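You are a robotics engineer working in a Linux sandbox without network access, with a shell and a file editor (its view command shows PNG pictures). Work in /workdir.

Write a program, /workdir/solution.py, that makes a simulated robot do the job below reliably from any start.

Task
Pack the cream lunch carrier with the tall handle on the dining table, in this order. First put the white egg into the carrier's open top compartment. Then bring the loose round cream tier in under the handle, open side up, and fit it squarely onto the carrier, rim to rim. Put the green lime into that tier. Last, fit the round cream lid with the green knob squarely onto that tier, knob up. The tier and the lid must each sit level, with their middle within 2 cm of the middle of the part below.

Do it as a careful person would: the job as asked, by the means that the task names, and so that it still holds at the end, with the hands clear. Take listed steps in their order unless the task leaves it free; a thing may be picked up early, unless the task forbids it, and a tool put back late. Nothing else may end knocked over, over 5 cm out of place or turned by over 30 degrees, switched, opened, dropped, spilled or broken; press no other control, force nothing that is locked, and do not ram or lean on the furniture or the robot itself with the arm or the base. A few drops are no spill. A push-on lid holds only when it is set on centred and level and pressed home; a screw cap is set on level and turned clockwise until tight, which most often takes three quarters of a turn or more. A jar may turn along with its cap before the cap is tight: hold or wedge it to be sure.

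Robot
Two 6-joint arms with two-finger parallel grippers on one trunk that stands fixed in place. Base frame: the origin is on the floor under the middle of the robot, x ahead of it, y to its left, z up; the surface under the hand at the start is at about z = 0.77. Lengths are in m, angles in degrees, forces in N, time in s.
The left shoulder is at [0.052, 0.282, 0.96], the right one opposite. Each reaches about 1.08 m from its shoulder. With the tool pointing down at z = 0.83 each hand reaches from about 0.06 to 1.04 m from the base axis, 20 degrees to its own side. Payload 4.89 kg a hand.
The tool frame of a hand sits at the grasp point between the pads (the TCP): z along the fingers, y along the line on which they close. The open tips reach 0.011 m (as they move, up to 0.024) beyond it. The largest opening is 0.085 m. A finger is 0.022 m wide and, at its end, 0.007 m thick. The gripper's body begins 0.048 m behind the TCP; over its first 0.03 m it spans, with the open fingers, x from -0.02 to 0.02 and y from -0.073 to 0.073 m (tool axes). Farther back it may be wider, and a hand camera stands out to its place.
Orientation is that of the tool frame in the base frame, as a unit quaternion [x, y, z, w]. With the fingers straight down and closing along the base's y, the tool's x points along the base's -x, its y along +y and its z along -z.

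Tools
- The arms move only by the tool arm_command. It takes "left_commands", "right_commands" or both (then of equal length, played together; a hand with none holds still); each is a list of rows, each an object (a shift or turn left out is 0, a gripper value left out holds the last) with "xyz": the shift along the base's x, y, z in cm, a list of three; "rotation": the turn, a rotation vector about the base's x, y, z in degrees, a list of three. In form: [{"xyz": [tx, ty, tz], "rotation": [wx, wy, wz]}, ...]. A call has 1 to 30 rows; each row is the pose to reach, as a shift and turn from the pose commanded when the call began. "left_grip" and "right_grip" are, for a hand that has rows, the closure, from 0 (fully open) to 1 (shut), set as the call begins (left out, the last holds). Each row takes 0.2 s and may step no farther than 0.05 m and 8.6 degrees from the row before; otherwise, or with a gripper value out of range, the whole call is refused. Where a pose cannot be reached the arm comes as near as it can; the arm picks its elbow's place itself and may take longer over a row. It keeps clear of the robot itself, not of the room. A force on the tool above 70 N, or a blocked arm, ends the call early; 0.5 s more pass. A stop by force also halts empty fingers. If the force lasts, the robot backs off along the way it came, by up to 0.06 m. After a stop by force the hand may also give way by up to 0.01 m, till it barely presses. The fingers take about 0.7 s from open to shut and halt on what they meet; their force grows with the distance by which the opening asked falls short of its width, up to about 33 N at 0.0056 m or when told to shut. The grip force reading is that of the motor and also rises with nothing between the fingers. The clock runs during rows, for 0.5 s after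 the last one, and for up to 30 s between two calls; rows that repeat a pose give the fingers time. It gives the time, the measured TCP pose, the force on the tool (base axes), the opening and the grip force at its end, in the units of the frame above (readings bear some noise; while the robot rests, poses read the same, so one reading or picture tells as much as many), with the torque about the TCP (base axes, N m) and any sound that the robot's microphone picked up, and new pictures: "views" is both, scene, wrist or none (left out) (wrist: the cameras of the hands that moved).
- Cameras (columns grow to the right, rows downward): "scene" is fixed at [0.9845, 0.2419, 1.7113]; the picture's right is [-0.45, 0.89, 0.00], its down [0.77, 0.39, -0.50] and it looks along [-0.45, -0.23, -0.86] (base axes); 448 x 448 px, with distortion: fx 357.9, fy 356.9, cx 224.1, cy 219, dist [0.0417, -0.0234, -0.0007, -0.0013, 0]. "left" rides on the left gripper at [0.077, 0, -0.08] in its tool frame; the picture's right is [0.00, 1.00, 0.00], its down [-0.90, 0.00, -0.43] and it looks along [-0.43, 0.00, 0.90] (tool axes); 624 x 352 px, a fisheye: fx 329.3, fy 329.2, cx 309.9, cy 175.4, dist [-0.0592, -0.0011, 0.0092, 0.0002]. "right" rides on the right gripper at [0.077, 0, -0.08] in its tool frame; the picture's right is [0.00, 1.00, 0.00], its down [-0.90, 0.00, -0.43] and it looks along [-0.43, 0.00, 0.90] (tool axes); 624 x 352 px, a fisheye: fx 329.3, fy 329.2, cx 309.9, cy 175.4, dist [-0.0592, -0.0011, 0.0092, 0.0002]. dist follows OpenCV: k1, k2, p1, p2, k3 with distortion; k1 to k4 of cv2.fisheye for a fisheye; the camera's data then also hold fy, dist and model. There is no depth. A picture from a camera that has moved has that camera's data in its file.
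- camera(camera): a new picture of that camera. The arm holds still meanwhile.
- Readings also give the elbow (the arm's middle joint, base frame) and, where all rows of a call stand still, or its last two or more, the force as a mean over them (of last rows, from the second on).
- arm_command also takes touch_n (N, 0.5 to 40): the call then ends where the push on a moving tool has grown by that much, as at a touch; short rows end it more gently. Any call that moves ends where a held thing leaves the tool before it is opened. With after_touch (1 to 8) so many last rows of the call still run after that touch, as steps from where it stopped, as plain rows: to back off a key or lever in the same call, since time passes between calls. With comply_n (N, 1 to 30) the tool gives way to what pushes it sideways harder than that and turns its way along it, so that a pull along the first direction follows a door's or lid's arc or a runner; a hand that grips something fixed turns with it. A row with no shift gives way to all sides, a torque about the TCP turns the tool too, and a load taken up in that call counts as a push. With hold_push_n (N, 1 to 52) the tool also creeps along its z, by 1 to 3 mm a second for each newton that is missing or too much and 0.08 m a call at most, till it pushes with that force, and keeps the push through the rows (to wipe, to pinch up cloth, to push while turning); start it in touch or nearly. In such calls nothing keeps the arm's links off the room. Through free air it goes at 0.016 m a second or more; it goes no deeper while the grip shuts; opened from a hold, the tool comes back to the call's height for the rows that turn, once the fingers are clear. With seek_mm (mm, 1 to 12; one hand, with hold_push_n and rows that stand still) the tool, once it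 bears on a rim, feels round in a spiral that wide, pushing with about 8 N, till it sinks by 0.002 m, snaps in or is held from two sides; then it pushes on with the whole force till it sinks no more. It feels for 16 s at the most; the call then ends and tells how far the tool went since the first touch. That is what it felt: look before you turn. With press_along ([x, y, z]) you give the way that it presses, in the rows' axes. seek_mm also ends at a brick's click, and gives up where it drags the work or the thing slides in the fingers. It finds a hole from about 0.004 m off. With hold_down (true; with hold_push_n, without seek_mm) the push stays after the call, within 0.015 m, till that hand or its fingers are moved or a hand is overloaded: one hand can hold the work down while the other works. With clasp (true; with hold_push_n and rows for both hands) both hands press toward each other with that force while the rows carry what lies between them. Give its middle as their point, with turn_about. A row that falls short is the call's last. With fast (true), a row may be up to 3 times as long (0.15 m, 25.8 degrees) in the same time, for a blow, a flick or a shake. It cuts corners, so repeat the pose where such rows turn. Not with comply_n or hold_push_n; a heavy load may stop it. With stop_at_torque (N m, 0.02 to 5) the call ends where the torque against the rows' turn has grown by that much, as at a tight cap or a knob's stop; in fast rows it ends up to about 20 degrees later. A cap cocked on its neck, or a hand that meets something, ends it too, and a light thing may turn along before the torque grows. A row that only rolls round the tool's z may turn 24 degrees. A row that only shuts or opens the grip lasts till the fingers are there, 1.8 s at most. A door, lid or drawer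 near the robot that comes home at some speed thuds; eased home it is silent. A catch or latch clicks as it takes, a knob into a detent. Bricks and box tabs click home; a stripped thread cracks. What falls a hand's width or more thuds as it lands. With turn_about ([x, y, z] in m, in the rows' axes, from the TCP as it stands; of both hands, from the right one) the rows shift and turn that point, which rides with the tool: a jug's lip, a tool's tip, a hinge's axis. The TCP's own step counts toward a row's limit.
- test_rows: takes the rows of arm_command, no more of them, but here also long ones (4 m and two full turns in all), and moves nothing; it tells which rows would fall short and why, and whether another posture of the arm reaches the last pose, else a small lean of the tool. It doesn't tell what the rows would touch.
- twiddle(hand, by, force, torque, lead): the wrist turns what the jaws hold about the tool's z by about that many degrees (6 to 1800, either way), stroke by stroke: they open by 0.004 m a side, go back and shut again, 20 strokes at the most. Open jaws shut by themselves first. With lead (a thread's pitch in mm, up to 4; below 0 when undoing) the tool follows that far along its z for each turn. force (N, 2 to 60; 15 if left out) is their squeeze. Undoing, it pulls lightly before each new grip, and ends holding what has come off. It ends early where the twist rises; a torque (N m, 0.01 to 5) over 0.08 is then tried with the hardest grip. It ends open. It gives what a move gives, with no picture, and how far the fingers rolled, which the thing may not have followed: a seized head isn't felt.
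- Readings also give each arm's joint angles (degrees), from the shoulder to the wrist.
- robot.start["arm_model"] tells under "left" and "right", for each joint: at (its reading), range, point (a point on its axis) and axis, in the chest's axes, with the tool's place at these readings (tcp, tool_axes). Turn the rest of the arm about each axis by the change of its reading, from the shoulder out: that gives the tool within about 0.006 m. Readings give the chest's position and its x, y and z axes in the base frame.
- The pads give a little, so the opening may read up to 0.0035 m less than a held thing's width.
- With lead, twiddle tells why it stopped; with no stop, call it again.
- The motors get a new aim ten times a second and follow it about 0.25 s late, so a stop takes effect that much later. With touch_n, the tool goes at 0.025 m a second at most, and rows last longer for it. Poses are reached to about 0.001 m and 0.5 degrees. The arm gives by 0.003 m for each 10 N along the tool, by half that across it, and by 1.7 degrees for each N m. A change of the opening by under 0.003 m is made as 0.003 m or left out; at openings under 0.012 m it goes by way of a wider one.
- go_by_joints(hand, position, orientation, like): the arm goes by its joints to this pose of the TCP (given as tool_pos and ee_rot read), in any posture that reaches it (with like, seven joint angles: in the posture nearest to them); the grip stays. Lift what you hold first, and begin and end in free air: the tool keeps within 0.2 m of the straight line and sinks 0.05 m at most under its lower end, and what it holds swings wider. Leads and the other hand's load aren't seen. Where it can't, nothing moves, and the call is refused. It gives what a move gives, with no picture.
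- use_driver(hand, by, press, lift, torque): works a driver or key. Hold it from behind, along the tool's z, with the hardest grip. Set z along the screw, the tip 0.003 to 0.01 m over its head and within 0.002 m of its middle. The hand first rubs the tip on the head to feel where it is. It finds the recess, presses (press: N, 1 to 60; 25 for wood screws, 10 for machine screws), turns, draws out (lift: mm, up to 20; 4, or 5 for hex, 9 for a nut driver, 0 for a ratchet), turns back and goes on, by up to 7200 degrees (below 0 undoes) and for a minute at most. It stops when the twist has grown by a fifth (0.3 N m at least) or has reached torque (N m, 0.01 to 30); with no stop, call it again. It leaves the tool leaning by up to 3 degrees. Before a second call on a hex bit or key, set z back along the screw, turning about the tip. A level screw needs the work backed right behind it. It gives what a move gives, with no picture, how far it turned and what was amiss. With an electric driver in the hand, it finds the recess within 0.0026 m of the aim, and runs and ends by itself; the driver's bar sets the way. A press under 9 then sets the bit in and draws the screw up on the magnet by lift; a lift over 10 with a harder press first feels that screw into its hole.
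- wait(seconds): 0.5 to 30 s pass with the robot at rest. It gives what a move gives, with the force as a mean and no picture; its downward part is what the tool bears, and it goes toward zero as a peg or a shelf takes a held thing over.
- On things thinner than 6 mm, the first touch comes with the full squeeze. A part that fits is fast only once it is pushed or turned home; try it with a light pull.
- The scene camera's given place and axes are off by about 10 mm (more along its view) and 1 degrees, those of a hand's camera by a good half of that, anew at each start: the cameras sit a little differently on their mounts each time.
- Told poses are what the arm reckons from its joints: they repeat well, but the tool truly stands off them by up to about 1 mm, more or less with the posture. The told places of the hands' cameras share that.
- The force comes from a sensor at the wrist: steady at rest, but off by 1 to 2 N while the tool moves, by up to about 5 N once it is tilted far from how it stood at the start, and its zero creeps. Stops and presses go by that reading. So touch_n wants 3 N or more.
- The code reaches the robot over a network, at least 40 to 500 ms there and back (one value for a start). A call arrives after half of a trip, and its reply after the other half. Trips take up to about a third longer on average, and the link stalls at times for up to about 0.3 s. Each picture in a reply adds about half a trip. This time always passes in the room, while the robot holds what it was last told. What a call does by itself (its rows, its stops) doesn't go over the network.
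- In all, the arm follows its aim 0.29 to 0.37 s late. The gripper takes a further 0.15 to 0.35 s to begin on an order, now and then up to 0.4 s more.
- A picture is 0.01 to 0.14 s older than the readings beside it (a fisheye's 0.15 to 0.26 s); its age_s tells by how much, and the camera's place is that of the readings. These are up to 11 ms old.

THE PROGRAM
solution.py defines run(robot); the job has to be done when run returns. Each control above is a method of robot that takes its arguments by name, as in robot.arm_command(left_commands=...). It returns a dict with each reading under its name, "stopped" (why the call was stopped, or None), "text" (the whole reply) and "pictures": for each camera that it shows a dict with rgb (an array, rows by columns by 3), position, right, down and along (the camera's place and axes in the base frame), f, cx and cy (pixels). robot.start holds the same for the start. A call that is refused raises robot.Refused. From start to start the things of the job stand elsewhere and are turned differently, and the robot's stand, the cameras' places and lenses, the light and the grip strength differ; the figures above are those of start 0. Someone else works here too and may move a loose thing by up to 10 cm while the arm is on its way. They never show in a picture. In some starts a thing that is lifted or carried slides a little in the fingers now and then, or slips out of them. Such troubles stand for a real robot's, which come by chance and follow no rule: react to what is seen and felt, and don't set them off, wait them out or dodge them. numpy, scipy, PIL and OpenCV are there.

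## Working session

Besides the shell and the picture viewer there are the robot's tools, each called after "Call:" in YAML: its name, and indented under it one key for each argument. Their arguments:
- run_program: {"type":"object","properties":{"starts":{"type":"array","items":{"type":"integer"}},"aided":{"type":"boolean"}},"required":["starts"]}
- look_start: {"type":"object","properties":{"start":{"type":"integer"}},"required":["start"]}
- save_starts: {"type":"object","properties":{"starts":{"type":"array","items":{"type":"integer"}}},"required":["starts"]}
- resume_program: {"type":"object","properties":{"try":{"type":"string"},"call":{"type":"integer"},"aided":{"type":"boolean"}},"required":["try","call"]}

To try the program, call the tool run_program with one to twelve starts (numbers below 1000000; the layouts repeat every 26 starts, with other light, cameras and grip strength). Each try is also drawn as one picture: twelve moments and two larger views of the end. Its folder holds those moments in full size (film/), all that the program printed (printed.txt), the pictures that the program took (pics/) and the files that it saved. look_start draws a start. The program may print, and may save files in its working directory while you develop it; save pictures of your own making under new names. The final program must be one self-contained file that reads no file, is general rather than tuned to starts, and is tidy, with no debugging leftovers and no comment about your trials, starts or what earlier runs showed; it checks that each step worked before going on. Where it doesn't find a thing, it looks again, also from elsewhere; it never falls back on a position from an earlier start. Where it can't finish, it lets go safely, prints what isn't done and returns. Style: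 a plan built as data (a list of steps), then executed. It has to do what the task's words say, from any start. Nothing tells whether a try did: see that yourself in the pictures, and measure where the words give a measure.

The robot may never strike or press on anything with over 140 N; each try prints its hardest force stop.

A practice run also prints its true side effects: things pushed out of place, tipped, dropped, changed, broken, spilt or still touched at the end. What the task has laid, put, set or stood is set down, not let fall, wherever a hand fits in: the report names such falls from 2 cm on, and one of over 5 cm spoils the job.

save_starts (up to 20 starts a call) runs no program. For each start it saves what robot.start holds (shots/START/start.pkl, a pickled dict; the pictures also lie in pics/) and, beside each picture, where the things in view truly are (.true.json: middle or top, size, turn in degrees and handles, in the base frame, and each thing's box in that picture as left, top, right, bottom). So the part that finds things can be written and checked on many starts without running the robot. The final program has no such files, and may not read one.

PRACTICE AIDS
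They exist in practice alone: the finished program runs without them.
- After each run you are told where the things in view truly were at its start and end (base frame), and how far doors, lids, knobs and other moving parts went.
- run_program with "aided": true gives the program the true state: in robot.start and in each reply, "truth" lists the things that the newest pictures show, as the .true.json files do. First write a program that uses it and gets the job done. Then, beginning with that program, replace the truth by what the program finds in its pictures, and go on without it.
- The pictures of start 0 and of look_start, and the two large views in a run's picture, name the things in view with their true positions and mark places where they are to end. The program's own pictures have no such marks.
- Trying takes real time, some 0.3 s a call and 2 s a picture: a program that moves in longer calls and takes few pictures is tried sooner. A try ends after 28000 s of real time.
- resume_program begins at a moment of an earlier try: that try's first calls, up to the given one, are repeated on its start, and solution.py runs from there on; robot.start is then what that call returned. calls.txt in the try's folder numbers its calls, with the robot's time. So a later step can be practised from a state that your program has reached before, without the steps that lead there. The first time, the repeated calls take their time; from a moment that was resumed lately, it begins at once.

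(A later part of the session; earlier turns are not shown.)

```bash
cd /workdir; mkdir -p dev; cat > dev/table.py <<'E'
import json,pickle,glob,sys
import numpy as np
for s in range(40):
    try: d=pickle.load(open(f'shots/{s}/start.pkl','rb'))
    except: continue
    th={}
    for c in ('scene','left','right'):
        for t in json.load(open(f'shots/{s}/pics/000_{c}.true.json'))['things']:
            if 'centre' in t: th[(t['name'],tuple(t['centre']))]=t
    print('==',s,'L',d['left_tool_pos'],'R',d['right_tool_pos'],'cam',d['pictures']['scene']['position'],d['pictures']['scene']['rgb'].shape, 'chest', d['chest position'])
    for (n,c),t in sorted(th.items()):
        if n in('duck egg','lime') or 'lunch' in n or s<3 or len(sys.argv)>1: print('   ',n,c,t['size'],t['yaw'],t['tilt'],t['foot_top_z'])
E
python3 dev/table.py | head -220
```

```text
== 0 L [0.4976, 0.258, 1.139] R [0.5868, -0.2394, 1.073] cam [0.9845 0.2419 1.7113] (448, 448, 3) chest [0.0, 0.0001, 0.9601]
    duck egg (0.628, 0.033, 0.79) [0.058, 0.042, 0.039] -130.0 0 [0.77, 0.809]
    ice flask (0.875, -0.085, 0.845) [0.16, 0.144, 0.15] 180.0 0 [0.77, 0.92]
    ice flask lid (0.875, -0.08, 0.943) [0.142, 0.142, 0.045] 180.0 0 [0.92, 0.965]
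    lime (0.382, -0.1, 0.789) [0.043, 0.043, 0.038] 168.0 0 [0.77, 0.808]
    lunch carrier (0.71, -0.27, 0.903) [0.193, 0.156, 0.267] 180.0 0 [0.77, 1.037]
    lunch carrier lid (0.757, 0.22, 0.792) [0.158, 0.158, 0.045] -108.0 0 [0.77, 0.815]
    lunch carrier tier (0.409, 0.361, 0.799) [0.156, 0.156, 0.059] 43.0 0 [0.77, 0.829]
    lunch carrier tier (0.71, -0.27, 0.848) [0.156, 0.156, 0.059] 180.0 0 [0.819, 0.878]
    peanuts jar (0.38, 0.05, 0.814) [0.07, 0.07, 0.088] 180.0 0 [0.77, 0.858]
    peanuts jar lid (0.38, 0.05, 0.854) [0.06, 0.059, 0.015] 180.0 0 [0.846, 0.861]
    toothpick pot (0.385, 0.52, 0.808) [0.064, 0.064, 0.075] 180.0 0 [0.77, 0.845]
    toothpick pot lid (0.385, 0.52, 0.857) [0.066, 0.066, 0.037] 180.0 0 [0.839, 0.876]
== 1 L [0.551, 0.3216, 1.0786] R [0.5229, -0.2034, 1.1046] cam [0.931  0.6192 1.5885] (448, 448, 3) chest [-0.0001, 0.0, 0.9601]
    duck egg (0.753, -0.072, 0.79) [0.058, 0.042, 0.039] 174.0 0 [0.77, 0.809]
    knotted prawn cracker bag (0.575, 0.68, 0.812) [0.2, 0.2, 0.084] -160.0 0 [0.77, 0.854]
    lime (0.432, 0.002, 0.789) [0.043, 0.043, 0.038] -136.0 0 [0.77, 0.808]
    lunch carrier (0.76, -0.22, 0.903) [0.193, 0.156, 0.267] 180.0 0 [0.77, 1.037]
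    lunch carrier lid (0.888, 0.187, 0.792) [0.158, 0.158, 0.045] -176.0 0 [0.77, 0.815]
    lunch carrier tier (0.486, 0.269, 0.799) [0.156, 0.156, 0.059] -24.0 0 [0.77, 0.829]
    lunch carrier tier (0.76, -0.22, 0.848) [0.156, 0.156, 0.059] 180.0 0 [0.819, 0.878]
    peanuts jar (0.43, 0.1, 0.814) [0.07, 0.07, 0.088] 180.0 0 [0.77, 0.858]
    peanuts jar lid (0.43, 0.1, 0.854) [0.06, 0.059, 0.015] 180.0 0 [0.846, 0.861]
    toothpick pot (0.435, 0.57, 0.808) [0.064, 0.064, 0.075] 180.0 0 [0.77, 0.845]
    toothpick pot lid (0.435, 0.57, 0.857) [0.066, 0.066, 0.037] 180.0 0 [0.839, 0.876]
== 2 L [0.6093, 0.3102, 1.0807] R [0.6376, -0.2566, 1.0782] cam [ 1.0721 -0.503   1.4855] (448, 448, 3) chest [-0.0001, 0.0, 0.96]
    duck egg (0.691, -0.103, 0.79) [0.058, 0.042, 0.039] 127.0 0 [0.77, 0.809]
    ice flask (0.875, -0.085, 0.845) [0.16, 0.144, 0.15] 180.0 0 [0.77, 0.92]
    ice flask lid (0.875, -0.08, 0.943) [0.142, 0.142, 0.045] 180.0 0 [0.92, 0.965]
    knotted prawn cracker bag (0.525, 0.63, 0.812) [0.2, 0.2, 0.084] -160.0 0 [0.77, 0.854]
    knotted rice cake bag (0.79, 0.54, 0.826) [0.27, 0.2, 0.112] -160.0 0 [0.77, 0.882]
    lime (0.453, -0.163, 0.789) [0.043, 0.043, 0.038] -146.0 0 [0.77, 0.808]
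    lunch carrier (0.71, -0.27, 0.903) [0.193, 0.156, 0.267] 180.0 0 [0.77, 1.037]
    lunch carrier lid (0.815, 0.195, 0.792) [0.158, 0.158, 0.045] -71.0 0 [0.77, 0.815]
    lunch carrier tier (0.402, 0.316, 0.799) [0.156, 0.156, 0.059] -38.0 0 [0.77, 0.829]
    lunch carrier tier (0.71, -0.27, 0.848) [0.156, 0.156, 0.059] 180.0 0 [0.819, 0.878]
    peanuts jar (0.38, 0.05, 0.814) [0.07, 0.07, 0.088] 180.0 0 [0.77, 0.858]
    peanuts jar lid (0.38, 0.05, 0.854) [0.06, 0.059, 0.015] 180.0 0 [0.846, 0.861]
    toothpick pot (0.385, 0.52, 0.808) [0.064, 0.064, 0.075] 180.0 0 [0.77, 0.845]
    toothpick pot lid (0.385, 0.52, 0.857) [0.066, 0.066, 0.037] 180.0 0 [0.839, 0.876]
== 3 L [0.5201, 0.3011, 1.1522] R [0.5404, -0.1484, 1.0423] cam [ 1.3188 -0.7988  1.6668] (448, 448, 3) chest [-0.0001, 0.0001, 0.9602]
    duck egg (0.672, 0.039, 0.79) [0.058, 0.042, 0.039] -101.0 0 [0.77, 0.809]
    lime (0.483, 0.067, 0.789) [0.043, 0.043, 0.038] 29.0 0 [0.77, 0.808]
    lunch carrier (0.71, -0.27, 0.903) [0.193, 0.156, 0.267] 180.0 0 [0.77, 1.037]
    lunch carrier lid (0.823, 0.199, 0.792) [0.158, 0.158, 0.045] 26.0 0 [0.77, 0.815]
    lunch carrier tier (0.364, 0.223, 0.799) [0.156, 0.156, 0.059] 51.0 0 [0.77, 0.829]
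    lunch carrier tier (0.71, -0.27, 0.848) [0.156, 0.156, 0.059] 180.0 0 [0.819, 0.878]
== 4 L [0.5034, 0.3624, 1.1401] R [0.5479, -0.1178, 1.1118] cam [ 0.9469 -0.5186  1.5281] (448, 448, 3) chest [0.0001, -0.0003, 0.9601]
    duck egg (0.727, 0.109, 0.79) [0.058, 0.042, 0.039] -1.0 0 [0.77, 0.809]
    lime (0.604, 0.036, 0.789) [0.043, 0.043, 0.038] -87.0 0 [0.77, 0.808]
    lunch carrier (0.76, -0.22, 0.903) [0.193, 0.156, 0.267] 180.0 0 [0.77, 1.037]
    lunch carrier lid (0.727, 0.296, 0.792) [0.158, 0.158, 0.045] -33.0 0 [0.77, 0.815]
    lunch carrier tier (0.423, 0.356, 0.799) [0.156, 0.156, 0.059] 166.0 0 [0.77, 0.829]
    lunch carrier tier (0.76, -0.22, 0.848) [0.156, 0.156, 0.059] -180.0 0 [0.819, 0.878]
== 5 L [0.4897, 0.2726, 1.1421] R [0.5736, -0.209, 1.1368] cam [1.2331 0.7915 2.3064] (448, 448, 3) chest [-0.0, -0.0003, 0.9599]
    duck egg (0.603, 0.055, 0.79) [0.058, 0.042, 0.039] 16.0 0 [0.77, 0.809]
    lime (0.604, -0.098, 0.789) [0.043, 0.043, 0.038] 143.0 0 [0.77, 0.808]
    lunch carrier (0.71, -0.22, 0.903) [0.193, 0.156, 0.267] 180.0 0 [0.77, 1.037]
    lunch carrier lid (0.834, 0.198, 0.792) [0.158, 0.158, 0.045] 178.0 0 [0.77, 0.815]
    lunch carrier tier (0.431, 0.413, 0.799) [0.156, 0.156, 0.059] -136.0 0 [0.77, 0.829]
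    lunch carrier tier (0.71, -0.22, 0.848) [0.156, 0.156, 0.059] 180.0 0 [0.819, 0.878]
== 6 L [0.5281, 0.1879, 1.1383] R [0.5228, -0.2018, 1.1202] cam [ 1.2184 -0.2284  1.5203] (448, 448, 3) chest [-0.0, 0.0, 0.9601]
    duck egg (0.666, -0.134, 0.79) [0.058, 0.042, 0.039] -178.0 0 [0.77, 0.809]
    lime (0.539, 0.022, 0.789) [0.043, 0.043, 0.038] -115.0 0 [0.77, 0.808]
    lunch carrier (0.71, -0.27, 0.903) [0.193, 0.156, 0.267] 180.0 0 [0.77, 1.037]
    lunch carrier lid (0.749, 0.218, 0.792) [0.158, 0.158, 0.045] -161.0 0 [0.77, 0.815]
    lunch carrier tier (0.419, 0.246, 0.799) [0.156, 0.156, 0.059] -116.0 0 [0.77, 0.829]
    lunch carrier tier (0.71, -0.27, 0.848) [0.156, 0.156, 0.059] 180.0 0 [0.819, 0.878]
== 7 L [0.5568, 0.2479, 1.0593] R [0.5368, -0.1598, 1.1005] cam [1.0639 0.4347 1.5677] (448, 448, 3) chest [-0.0001, -0.0, 0.96]
    duck egg (0.693, 0.012, 0.79) [0.058, 0.042, 0.039] 104.0 0 [0.77, 0.809]
    lime (0.509, -0.221, 0.789) [0.043, 0.043, 0.038] -95.0 0 [0.77, 0.808]
    lunch carrier (0.71, -0.27, 0.903) [0.193, 0.156, 0.267] 180.0 0 [0.77, 1.037]
    lunch carrier lid (0.733, 0.227, 0.792) [0.158, 0.158, 0.045] 38.0 0 [0.77, 0.815]
    lunch carrier tier (0.483, 0.352, 0.799) [0.156, 0.156, 0.059] 80.0 0 [0.77, 0.829]
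    lunch carrier tier (0.71, -0.27, 0.848) [0.156, 0.156, 0.059] 180.0 0 [0.819, 0.878]
== 8 L [0.5238, 0.1985, 1.1076] R [0.5135, -0.33, 1.1241] cam [1.1124 0.2564 1.564 ] (448, 448, 3) chest [-0.0001, 0.0, 0.96]
    duck egg (0.575, -0.134, 0.79) [0.058, 0.042, 0.039] -140.0 0 [0.77, 0.809]
    lime (0.441, -0.289, 0.789) [0.043, 0.043, 0.038] 49.0 0 [0.77, 0.808]
    lunch carrier (0.76, -0.32, 0.903) [0.193, 0.156, 0.267] 180.0 0 [0.77, 1.037]
    lunch carrier lid (0.763, 0.149, 0.792) [0.158, 0.158, 0.045] -173.0 0 [0.77, 0.815]
    lunch carrier tier (0.439, 0.241, 0.799) [0.156, 0.156, 0.059] -39.0 0 [0.77, 0.829]
    lunch carrier tier (0.76, -0.32, 0.848) [0.156, 0.156, 0.059] -180.0 0 [0.819, 0.878]
== 9 L [0.5976, 0.1225, 1.0579] R [0.5703, -0.2623, 1.0656] cam [ 0.8147 -0.6528  1.5497] (448, 448, 3) chest [0.0001, -0.0001, 0.9598]
    duck egg (0.644, -0.1, 0.79) [0.058, 0.042, 0.039] 32.0 0 [0.77, 0.809]
    lime (0.484, -0.288, 0.789) [0.043, 0.043, 0.038] -68.0 0 [0.77, 0.808]
    lunch carrier (0.76, -0.32, 0.903) [0.193, 0.156, 0.267] 180.0 0 [0.77, 1.037]
    lunch carrier lid (0.874, 0.046, 0.792) [0.158, 0.158, 0.045] 86.0 0 [0.77, 0.815]
    lunch carrier tier (0.664, 0.196, 0.799) [0.156, 0.156, 0.059] -141.0 0 [0.77, 0.829]
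    lunch carrier tier (0.76, -0.32, 0.848) [0.156, 0.156, 0.059] 180.0 0 [0.819, 0.878]
== 10 L [0.6752, 0.374, 1.0604] R [0.5748, -0.2161, 1.099] cam [1.0452 0.3513 1.5507] (448, 448, 3) chest [-0.0, -0.0, 0.96]
    duck egg (0.597, 0.011, 0.79) [0.058, 0.042, 0.039] 99.0 0 [0.77, 0.809]
    lime (0.508, -0.052, 0.789) [0.043, 0.043, 0.038] -144.0 0 [0.77, 0.808]
    lunch carrier (0.71, -0.22, 0.903) [0.193, 0.156, 0.267] 180.0 0 [0.77, 1.037]
    lunch carrier lid (0.698, 0.19, 0.792) [0.158, 0.158, 0.045] 16.0 0 [0.77, 0.815]
    lunch carrier tier (0.391, 0.261, 0.799) [0.156, 0.156, 0.059] -17.0 0 [0.77, 0.829]
    lunch carrier tier (0.71, -0.22, 0.848) [0.156, 0.156, 0.059] 180.0 0 [0.819, 0.878]
== 11 L [0.5334, 0.2721, 1.0949] R [0.5361, -0.1644, 1.082] cam [0.8116 0.7605 1.4793] (448, 448, 3) chest [0.0001, -0.0, 0.96]
    duck egg (0.737, -0.053, 0.79) [0.058, 0.042, 0.039] 63.0 0 [0.77, 0.809]
    lime (0.491, -0.029, 0.789) [0.043, 0.043, 0.038] 58.0 0 [0.77, 0.808]
    lunch carrier (0.71, -0.22, 0.903) [0.193, 0.156, 0.267] 180.0 0 [0.77, 1.037]
    lunch carrier lid (0.831, 0.169, 0.792) [0.158, 0.158, 0.045] -147.0 0 [0.77, 0.815]
    lunch carrier tier (0.419, 0.298, 0.799) [0.156, 0.156, 0.059] 33.0 0 [0.77, 0.829]
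    lunch carrier tier (0.71, -0.22, 0.848) [0.156, 0.156, 0.059] -180.0 0 [0.819, 0.878]
== 12 L [0.5259, 0.1944, 1.0484] R [0.5169, -0.2171, 1.0924] cam [1.1232 0.4504 1.646 ] (448, 448, 3) chest [0.0, -0.0001, 0.9601]
    duck egg (0.709, -0.015, 0.79) [0.058, 0.042, 0.039] -132.0 0 [0.77, 0.809]
    lime (0.421, -0.131, 0.789) [0.043, 0.043, 0.038] -81.0 0 [0.77, 0.808]
    lunch carrier (0.76, -0.27, 0.903) [0.193, 0.156, 0.267] 180.0 0 [0.77, 1.037]
    lunch carrier lid (0.822, 0.269, 0.792) [0.158, 0.158, 0.045] 138.0 0 [0.77, 0.815]
    lunch carrier tier (0.572, 0.177, 0.799) [0.156, 0.156, 0.059] 176.0 0 [0.77, 0.829]
    lunch carrier tier (0.76, -0.27, 0.848) [0.156, 0.156, 0.059] 180.0 0 [0.819, 0.878]
== 13 L [0.5117, 0.2292, 1.0806] R [0.5161, -0.2184, 1.0813] cam [ 0.8937 -0.3652  1.6469] (448, 448, 3) chest [0.0001, 0.0, 0.9601]
    duck egg (0.666, 0.036, 0.79) [0.058, 0.042, 0.039] -6.0 0 [0.77, 0.809]
    lime (0.691, -0.045, 0.789) [0.043, 0.043, 0.038] -152.0 0 [0.77, 0.808]
    lunch carrier (0.71, -0.22, 0.903) [0.193, 0.156, 0.267] 180.0 0 [0.77, 1.037]
    lunch carrier lid (0.802, 0.241, 0.792) [0.158, 0.158, 0.045] 5.0 0 [0.77, 0.815]
    lunch carrier tier (0.551, 0.328, 0.799) [0.156, 0.156, 0.059] -63.0 0 [0.77, 0.829]
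    lunch carrier tier (0.71, -0.22, 0.848) [0.156, 0.156, 0.059] 180.0 0 [0.819, 0.878]
== 14 L [0.5536, 0.4362, 1.1153] R [0.566, -0.1826, 1.0723] cam [1.0503 0.3609 1.6536] (448, 448, 3) chest [0.0001, 0.0001, 0.9599]
    duck egg (0.58, 0.127, 0.79) [0.058, 0.042, 0.039] 136.0 0 [0.77, 0.809]
    lime (0.402, -0.109, 0.789) [0.043, 0.043, 0.038] 112.0 0 [0.77, 0.808]
    lunch carrier (0.71, -0.22, 0.903) [0.193, 0.156, 0.267] 180.0 0 [0.77, 1.037]
    lunch carrier lid (0.744, 0.341, 0.792) [0.158, 0.158, 0.045] 179.0 0 [0.77, 0.815]
    lunch carrier tier (0.388, 0.408, 0.799) [0.156, 0.156, 0.059] 123.0 0 [0.77, 0.829]
    lunch carrier tier (0.71, -0.22, 0.848) [0.156, 0.156, 0.059] 180.0 0 [0.819, 0.878]
== 15 L [0.5967, 0.2286, 1.1075] R [0.5735, -0.2226, 1.0767] cam [ 1.0941 -0.4604  1.5771] (448, 448, 3) chest [-0.0, 0.0001, 0.96]
    duck egg (0.702, 0.03, 0.79) [0.058, 0.042, 0.039] -180.0 0 [0.77, 0.809]
    lime (0.479, -0.16, 0.789) [0.043, 0.043, 0.038] -7.0 0 [0.77, 0.808]
    lunch carrier (0.71, -0.27, 0.903) [0.193, 0.156, 0.267] 180.0 0 [0.77, 1.037]
    lunch carrier lid (0.781, 0.267, 0.792) [0.158, 0.158, 0.045] -8.0 0 [0.77, 0.815]
    lunch carrier tier (0.422, 0.217, 0.799) [0.156, 0.156, 0.059] 47.0 0 [0.77, 0.829]
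    lunch carrier tier (0.71, -0.27, 0.848) [0.156, 0.156, 0.059] 180.0 0 [0.819, 0.878]
== 16 L [0.6331, 0.2158, 1.0877] R [0.6695, -0.3907, 1.079] cam [ 1.1714 -0.0693  1.487 ] (448, 448, 3) chest [0.0001, -0.0001, 0.9601]
    duck egg (0.615, -0.121, 0.79) [0.058, 0.042, 0.039] 119.0 0 [0.77, 0.809]
    lime (0.373, -0.14, 0.789) [0.043, 0.043, 0.038] -70.0 0 [0.77, 0.808]
    lunch carrier (0.71, -0.27, 0.903) [0.193, 0.156, 0.267] 180.0 0 [0.77, 1.037]
    lunch carrier lid (0.683, 0.123, 0.792) [0.158, 0.158, 0.045] -97.0 0 [0.77, 0.815]
    lunch carrier tier (0.416, 0.278, 0.799) [0.156, 0.156, 0.059] -78.0 0 [0.77, 0.829]
    lunch carrier tier (0.71, -0.27, 0.848) [0.156, 0.156, 0.059] 180.0 0 [0.819, 0.878]
== 17 L [0.5768, 0.3956, 1.1384] R [0.5413, -0.1444, 1.0729] cam [1.1878 0.3034 1.5011] (448, 448, 3) chest [-0.0, -0.0002, 0.9599]
    duck egg (0.539, 0.242, 0.79) [0.058, 0.042, 0.039] 162.0 0 [0.77, 0.809]
    lime (0.534, -0.229, 0.789) [0.043, 0.043, 0.038] -119.0 0 [0.77, 0.808]
    lunch carrier (0.71, -0.22, 0.903) [0.193, 0.156, 0.267] 180.0 0 [0.77, 1.037]
    lunch carrier lid (0.732, 0.252, 0.792) [0.158, 0.158, 0.045] 16.0 0 [0.77, 0.815]
    lunch carrier tier (0.371, 0.303, 0.799) [0.156, 0.156, 0.059] -28.0 0 [0.77, 0.829]
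    lunch carrier tier (0.71, -0.22, 0.848) [0.156, 0.156, 0.059] 180.0 0 [0.819, 0.878]
== 18 L [0.5098, 0.2335, 1.137] R [0.5347, -0.1679, 1.0439] cam [1.1194 0.2362 1.6297] (448, 448, 3) chest [-0.0001, -0.0001, 0.9598]
    duck egg (0.647, -0.114, 0.79) [0.058, 0.042, 0.039] -153.0 0 [0.77, 0.809]
    lime (0.486, -0.071, 0.789) [0.043, 0.043, 0.038] -2.0 0 [0.77, 0.808]
    lunch carrier (0.71, -0.27, 0.903) [0.193, 0.156, 0.267] 180.0 0 [0.77, 1.037]
    lunch carrier lid (0.79, 0.125, 0.792) [0.158, 0.158, 0.045] 152.0 0 [0.77, 0.815]
    lunch carrier tier (0.472, 0.341, 0.799) [0.156, 0.156, 0.059] -125.0 0 [0.77, 0.829]
    lunch carrier tier (0.71, -0.27, 0.848) [0.156, 0.156, 0.059] 180.0 0 [0.819, 0.878]
== 19 L [0.5339, 0.1725, 1.0611] R [0.5055, -0.2418, 1.1288] cam [0.7404 0.6489 1.5132] (448, 448, 3) chest [-0.0001, 0.0001, 0.96]
    duck egg (0.578, -0.052, 0.79) [0.058, 0.042, 0.039] -174.0 0 [0.77, 0.809]
    lime (0.652, -0.151, 0.789) [0.043, 0.043, 0.038] -16.0 0 [0.77, 0.808]
    lunch carrier (0.71, -0.27, 0.903) [0.193, 0.156, 0.267] 180.0 0 [0.77, 1.037]
    lunch carrier lid (0.687, 0.18, 0.792) [0.158, 0.158, 0.045] 30.0 0 [0.77, 0.815]
    lunch carrier tier (0.423, 0.186, 0.799) [0.156, 0.156, 0.059] -94.0 0 [0.77, 0.829]
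    lunch carrier tier (0.71, -0.27, 0.848) [0.156, 0.156, 0.059] 180.0 0 [0.819, 0.878]
== 20 L [0.5169, 0.2172, 1.05] R [0.5351, -0.1664, 1.1179] cam [1.0589 0.2888 1.6886] (448, 448, 3) chest [0.0001, -0.0002, 0.9601]
    duck egg (0.484, 0.029, 0.79) [0.058, 0.042, 0.039] -136.0 0 [0.77, 0.809]
    lime (0.46, -0.249, 0.789) [0.043, 0.043, 0.038] -2.0 0 [0.77, 0.808]
    lunch carrier (0.71, -0.22, 0.903) [0.193, 0.156, 0.267] 180.0 0 [0.77, 1.037]
    lunch carrier lid (0.81, 0.255, 0.792) [0.158, 0.158, 0.045] 85.0 0 [0.77, 0.815]
    lunch carrier tier (0.529, 0.292, 0.799) [0.156, 0.156, 0.059] -52.0 0 [0.77, 0.829]
    lunch carrier tier (0.71, -0.22, 0.848) [0.156, 0.156, 0.059] 180.0 0 [0.819, 0.878]
== 21 L [0.6041, 0.304, 1.0545] R [0.5438, -0.1354, 1.1172] cam [ 1.0499 -0.445   1.6066] (448, 448, 3) chest [0.0001, 0.0001, 0.9599]
    duck egg (0.737, 0.078, 0.79) [0.058, 0.042, 0.039] -129.0 0 [0.77, 0.809]
    lime (0.683, -0.08, 0.789) [0.043, 0.043, 0.038] -99.0 0 [0.77, 0.808]
    lunch carrier (0.76, -0.27, 0.903) [0.193, 0.156, 0.267] 180.0 0 [0.77, 1.037]
    lunch carrier lid (0.88, 0.247, 0.792) [0.158, 0.158, 0.045] 66.0 0 [0.77, 0.815]
    lunch carrier tier (0.547, 0.379, 0.799) [0.156, 0.156, 0.059] 167.0 0 [0.77, 0.829]
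    lunch carrier tier (0.76, -0.27, 0.848) [0.156, 0.156, 0.059] -180.0 0 [0.819, 0.878]
== 22 L [0.6317, 0.2593, 1.0723] R [0.5557, -0.253, 1.1382] cam [ 0.9605 -0.4442  1.5385] (448, 448, 3) chest [0.0001, 0.0, 0.96]
    duck egg (0.699, -0.128, 0.79) [0.058, 0.042, 0.039] 2.0 0 [0.77, 0.809]
    lime (0.548, -0.331, 0.789) [0.043, 0.043, 0.038] 66.0 0 [0.77, 0.808]
    lunch carrier (0.71, -0.27, 0.903) [0.193, 0.156, 0.267] 180.0 0 [0.77, 1.037]
    lunch carrier lid (0.64, 0.018, 0.792) [0.158, 0.158, 0.045] -30.0 0 [0.77, 0.815]
    lunch carrier tier (0.366, 0.348, 0.799) [0.156, 0.156, 0.059] 24.0 0 [0.77, 0.829]
    lunch carrier tier (0.71, -0.27, 0.848) [0.156, 0.156, 0.059] 180.0 0 [0.819, 0.878]
== 23 L [0.6022, 0.2638, 1.0456] R [0.6013, -0.2479, 1.0969] cam [0.7768 0.6695 1.6032] (448, 448, 3) chest [-0.0, -0.0001, 0.96]
    duck egg (0.66, -0.107, 0.79) [0.058, 0.042, 0.039] -169.0 0 [0.77, 0.809]
    lime (0.562, -0.221, 0.789) [0.043, 0.043, 0.038] -90.0 0 [0.77, 0.808]
    lunch carrier (0.71, -0.27, 0.903) [0.193, 0.156, 0.267] 180.0 0 [0.77, 1.037]
    lunch carrier lid (0.773, 0.133, 0.792) [0.158, 0.158, 0.045] -46.0 0 [0.77, 0.815]
    lunch carrier tier (0.471, 0.387, 0.799) [0.156, 0.156, 0.059] 96.0 0 [0.77, 0.829]
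    lunch carrier tier (0.71, -0.27, 0.848) [0.156, 0.156, 0.059] 180.0 0 [0.819, 0.878]
== 24 L [0.5278, 0.19, 1.0715] R [0.5114, -0.2293, 1.0646] cam [0.8862 0.38   1.6773] (448, 448, 3) chest [-0.0002, -0.0001, 0.9601]
    duck egg (0.527, -0.23, 0.79) [0.058, 0.042, 0.039] 44.0 0 [0.77, 0.809]
    lime (0.659, -0.128, 0.789) [0.043, 0.043, 0.038] -124.0 0 [0.77, 0.808]
    lunch carrier (0.76, -0.32, 0.903) [0.193, 0.156, 0.267] 180.0 0 [0.77, 1.037]
    lunch carrier lid (0.788, 0.126, 0.792) [0.158, 0.158, 0.045] -94.0 0 [0.77, 0.815]
    lunch carrier tier (0.521, 0.27, 0.799) [0.156, 0.156, 0.059] -39.0 0 [0.77, 0.829]
    lunch carrier tier (0.76, -0.32, 0.848) [0.156, 0.156, 0.059] 180.0 0 [0.819, 0.878]
== 25 L [0.5338, 0.1711, 1.0815] R [0.5403, -0.2714, 1.1261] cam [1.091  0.3379 1.7267] (448, 448, 3) chest [-0.0001, -0.0001, 0.96]
    duck egg (0.38, -0.07, 0.79) [0.058, 0.042, 0.039] 90.0 0 [0.77, 0.809]
    lime (0.367, -0.296, 0.789) [0.043, 0.043, 0.038] 84.0 0 [0.77, 0.808]
    lunch carrier (0.71, -0.27, 0.903) [0.193, 0.156, 0.267] 180.0 0 [0.77, 1.037]
    lunch carrier lid (0.821, 0.27, 0.792) [0.158, 0.158, 0.045] 26.0 0 [0.77, 0.815]
    lunch carrier tier (0.455, 0.209, 0.799) [0.156, 0.156, 0.059] -40.0 0 [0.77, 0.829]
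    lunch carrier tier (0.71, -0.27, 0.848) [0.156, 0.156, 0.059] 180.0 0 [0.819, 0.878]
== 26 L [0.6653, 0.395, 1.0731] R [0.6241, -0.1665, 1.0824] cam [ 1.2168 -0.1957  1.4537] (448, 448, 3) chest [0.0001, 0.0, 0.96]
    duck egg (0.628, 0.033, 0.79) [0.058, 0.042, 0.039] -130.0 0 [0.77, 0.809]
    lime (0.382, -0.1, 0.789) [0.043, 0.043, 0.038] 168.0 0 [0.77, 0.808]
    lunch carrier (0.71, -0.27, 0.903) [0.193, 0.156, 0.267] 180.0 0 [0.77, 1.037]
    lunch carrier lid (0.757, 0.22, 0.792) [0.158, 0.158, 0.045] -108.0 0 [0.77, 0.815]
    lunch carrier tier (0.409, 0.361, 0.799) [0.156, 0.156, 0.059] 43.0 0 [0.77, 0.829]
    lunch carrier tier (0.71, -0.27, 0.848) [0.156, 0.156, 0.059] 180.0 0 [0.819, 0.878]
== 27 L [0.5271, 0.1905, 1.1086] R [0.5978, -0.2437, 1.1363] cam [1.3267 0.8379 1.6097] (448, 448, 3) chest [0.0001, 0.0, 0.96]
    duck egg (0.753, -0.072, 0.79) [0.058, 0.042, 0.039] 174.0 0 [0.77, 0.809]
    lime (0.432, 0.002, 0.789) [0.043, 0.043, 0.038] -136.0 0 [0.77, 0.808]
    lunch carrier (0.76, -0.22, 0.903) [0.193, 0.156, 0.267] 180.0 0 [0.77, 1.037]
    lunch carrier lid (0.888, 0.187, 0.792) [0.158, 0.158, 0.045] -176.0 0 [0.77, 0.815]
    lunch carrier tier (0.486, 0.269, 0.799) [0.156, 0.156, 0.059] -24.0 0 [0.77, 0.829]
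    lunch carrier tier (0.76, -0.22, 0.848) [0.156, 0.156, 0.059] 180.0 0 [0.819, 0.878]
== 28 L [0.6816, 0.3271, 1.0631] R [0.6271, -0.3069, 1.0705] cam [0.9582 0.5752 1.5871] (448, 448, 3) chest [-0.0001, -0.0, 0.96]
    duck egg (0.691, -0.103, 0.79) [0.058, 0.042, 0.039] 127.0 0 [0.77, 0.809]
    lime (0.453, -0.163, 0.789) [0.043, 0.043, 0.038] -146.0 0 [0.77, 0.808]
    lunch carrier (0.71, -0.27, 0.903) [0.193, 0.156, 0.267] 180.0 0 [0.77, 1.037]
    lunch carrier lid (0.815, 0.195, 0.792) [0.158, 0.158, 0.045] -71.0 0 [0.77, 0.815]Exception ignored on flushing sys.stdout:
BrokenPipeError: [Errno 32] Broken pipe
```

```bash
cd /workdir; cat > dev/mont.py <<'E'
import pickle,sys,cv2,numpy as np
def mont(ims,cols):
    h=max(i.shape[0] for i in ims); w=max(i.shape[1] for i in ims)
    rows=(len(ims)+cols-1)//cols
    M=np.zeros((rows*h,cols*w,3),np.uint8)
    for k,i in enumerate(ims):
        M[k//cols*h:k//cols*h+i.shape[0],k%cols*w:k%cols*w+i.shape[1]]=i
    return M
if __name__=='__main__':
    cam=sys.argv[1]; cols=int(sys.argv[2]); ims=[]
    for s in sys.argv[3:]:
        d=pickle.load(open(f'shots/{s}/start.pkl','rb'))
        im=d['pictures'][cam]['rgb'][:,:,::-1].copy()
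        cv2.putText(im,s,(5,20),0,0.7,(0,255,255),2); ims.append(im)
    cv2.imwrite('dev/m.png',mont(ims,cols))
E
python3 dev/mont.py scene 4 0 1 2 3 4 5 6 7 8 9 10 11; cp dev/m.png dev/m1.png; python3 dev/mont.py right 3 0 1 2 3 4 5 6 7 8 9 10 11; python3 dev/table.py all | grep -v -E "==|lunch|egg|lime" | sort | uniq -c
```

```text
      1     bunch of silk roses (0.7, 0.8, 0.928) [0.296, 0.237, 0.3] 180.0 0 [0.778, 1.079]
      1     ice flask (0.875, -0.034, 0.845) [0.16, 0.144, 0.15] -180.0 0 [0.77, 0.92]
      5     ice flask (0.875, -0.035, 0.845) [0.16, 0.144, 0.15] 180.0 0 [0.77, 0.92]
     13     ice flask (0.875, -0.085, 0.845) [0.16, 0.144, 0.15] 180.0 0 [0.77, 0.92]
      1     ice flask (0.925, -0.134, 0.845) [0.16, 0.144, 0.15] -180.0 0 [0.77, 0.92]
      1     ice flask (0.925, -0.135, 0.845) [0.16, 0.144, 0.15] 180.0 0 [0.77, 0.92]
      1     ice flask lid (0.875, -0.03, 0.943) [0.142, 0.142, 0.045] -180.0 0 [0.92, 0.965]
     10     ice flask lid (0.875, -0.03, 0.943) [0.142, 0.142, 0.045] 180.0 0 [0.92, 0.965]
     17     ice flask lid (0.875, -0.08, 0.943) [0.142, 0.142, 0.045] 180.0 0 [0.92, 0.965]
      1     ice flask lid (0.925, -0.03, 0.943) [0.142, 0.142, 0.045] -180.0 0 [0.92, 0.965]
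      1     ice flask lid (0.925, -0.03, 0.943) [0.142, 0.142, 0.045] 180.0 0 [0.92, 0.965]
      1     ice flask lid (0.925, -0.08, 0.943) [0.142, 0.142, 0.045] -180.0 0 [0.92, 0.965]
      1     ice flask lid (0.925, -0.08, 0.943) [0.142, 0.142, 0.045] 180.0 0 [0.92, 0.965]
      1     ice flask lid (0.925, -0.13, 0.943) [0.142, 0.142, 0.045] -180.0 0 [0.92, 0.965]
      3     ice flask lid (0.925, -0.13, 0.943) [0.142, 0.142, 0.045] 180.0 0 [0.92, 0.965]
      5     knotted prawn cracker bag (0.525, 0.63, 0.812) [0.2, 0.2, 0.084] -160.0 0 [0.77, 0.854]
      5     knotted prawn cracker bag (0.525, 0.68, 0.812) [0.2, 0.2, 0.084] -160.0 0 [0.77, 0.854]
      1     knotted prawn cracker bag (0.575, 0.63, 0.812) [0.2, 0.2, 0.084] -160.0 0 [0.77, 0.854]
      1     knotted prawn cracker bag (0.575, 0.68, 0.812) [0.2, 0.2, 0.084] -160.0 0 [0.77, 0.854]
      8     knotted rice cake bag (0.79, 0.54, 0.826) [0.27, 0.2, 0.112] -160.0 0 [0.77, 0.882]
      6     knotted rice cake bag (0.79, 0.59, 0.826) [0.27, 0.2, 0.112] -160.0 0 [0.77, 0.882]
      1     knotted rice cake bag (0.84, 0.54, 0.826) [0.27, 0.2, 0.112] -160.0 0 [0.77, 0.882]
      1     knotted rice cake bag (0.84, 0.59, 0.826) [0.27, 0.2, 0.112] -160.0 0 [0.77, 0.882]
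     15     peanuts jar (0.38, 0.05, 0.814) [0.07, 0.07, 0.088] 180.0 0 [0.77, 0.858]
      1     peanuts jar (0.38, 0.1, 0.814) [0.07, 0.07, 0.088] -180.0 0 [0.77, 0.858]
      8     peanuts jar (0.38, 0.1, 0.814) [0.07, 0.07, 0.088] 180.0 0 [0.77, 0.858]
      2     peanuts jar (0.43, 0.0, 0.814) [0.07, 0.07, 0.088] -180.0 0 [0.77, 0.858]
      3     peanuts jar (0.43, 0.0, 0.814) [0.07, 0.07, 0.088] 180.0 0 [0.77, 0.858]
      1     peanuts jar (0.43, 0.05, 0.814) [0.07, 0.07, 0.088] -180.0 0 [0.77, 0.858]
      2     peanuts jar (0.43, 0.05, 0.814) [0.07, 0.07, 0.088] 180.0 0 [0.77, 0.858]
      2     peanuts jar (0.43, 0.1, 0.814) [0.07, 0.07, 0.088] -180.0 0 [0.77, 0.858]
      2     peanuts jar (0.43, 0.1, 0.814) [0.07, 0.07, 0.088] 180.0 0 [0.77, 0.858]
     16     peanuts jar lid (0.38, 0.05, 0.854) [0.06, 0.059, 0.015] 180.0 0 [0.846, 0.861]
     11     peanuts jar lid (0.38, 0.1, 0.854) [0.06, 0.059, 0.015] 180.0 0 [0.846, 0.861]
      5     peanuts jar lid (0.43, 0.0, 0.854) [0.06, 0.059, 0.015] 180.0 0 [0.846, 0.861]
      3     peanuts jar lid (0.43, 0.05, 0.854) [0.06, 0.059, 0.015] 180.0 0 [0.846, 0.861]
      4     peanuts jar lid (0.43, 0.1, 0.854) [0.06, 0.059, 0.015] 180.0 0 [0.846, 0.861]
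     10     toothpick pot (0.385, 0.52, 0.808) [0.064, 0.064, 0.075] 180.0 0 [0.77, 0.845]
      1     toothpick pot (0.385, 0.57, 0.808) [0.064, 0.064, 0.075] -180.0 0 [0.77, 0.845]
      6     toothpick pot (0.385, 0.57, 0.808) [0.064, 0.064, 0.075] 180.0 0 [0.77, 0.845]
      1     toothpick pot (0.435, 0.47, 0.808) [0.064, 0.064, 0.075] -180.0 0 [0.77, 0.845]
      1     toothpick pot (0.435, 0.47, 0.808) [0.064, 0.064, 0.075] 180.0 0 [0.77, 0.845]
      1     toothpick pot (0.435, 0.52, 0.808) [0.064, 0.064, 0.075] -180.0 0 [0.77, 0.845]
      1     toothpick pot (0.435, 0.52, 0.808) [0.064, 0.064, 0.075] 180.0 0 [0.77, 0.845]
      2     toothpick pot (0.435, 0.57, 0.808) [0.064, 0.064, 0.075] -180.0 0 [0.77, 0.845]
      1     toothpick pot (0.435, 0.57, 0.808) [0.064, 0.064, 0.075] 180.0 0 [0.77, 0.845]
     14     toothpick pot lid (0.385, 0.52, 0.857) [0.066, 0.066, 0.037] 180.0 0 [0.839, 0.876]
      1     toothpick pot lid (0.385, 0.57, 0.857) [0.066, 0.066, 0.037] -180.0 0 [0.839, 0.876]
      9     toothpick pot lid (0.385, 0.57, 0.857) [0.066, 0.066, 0.037] 180.0 0 [0.839, 0.876]
      2     toothpick pot lid (0.435, 0.47, 0.857) [0.066, 0.066, 0.037] -180.0 0 [0.839, 0.876]
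      3     toothpick pot lid (0.435, 0.47, 0.857) [0.066, 0.066, 0.037] 180.0 0 [0.839, 0.876]
      1     toothpick pot lid (0.435, 0.52, 0.857) [0.066, 0.066, 0.037] -180.0 0 [0.839, 0.876]
      2     toothpick pot lid (0.435, 0.52, 0.857) [0.066, 0.066, 0.037] 180.0 0 [0.839, 0.876]
      2     toothpick pot lid (0.435, 0.57, 0.857) [0.066, 0.066, 0.037] -180.0 0 [0.839, 0.876]
      1     toothpick pot lid (0.435, 0.57, 0.857) [0.066, 0.066, 0.037] 180.0 0 [0.839, 0.876]
```

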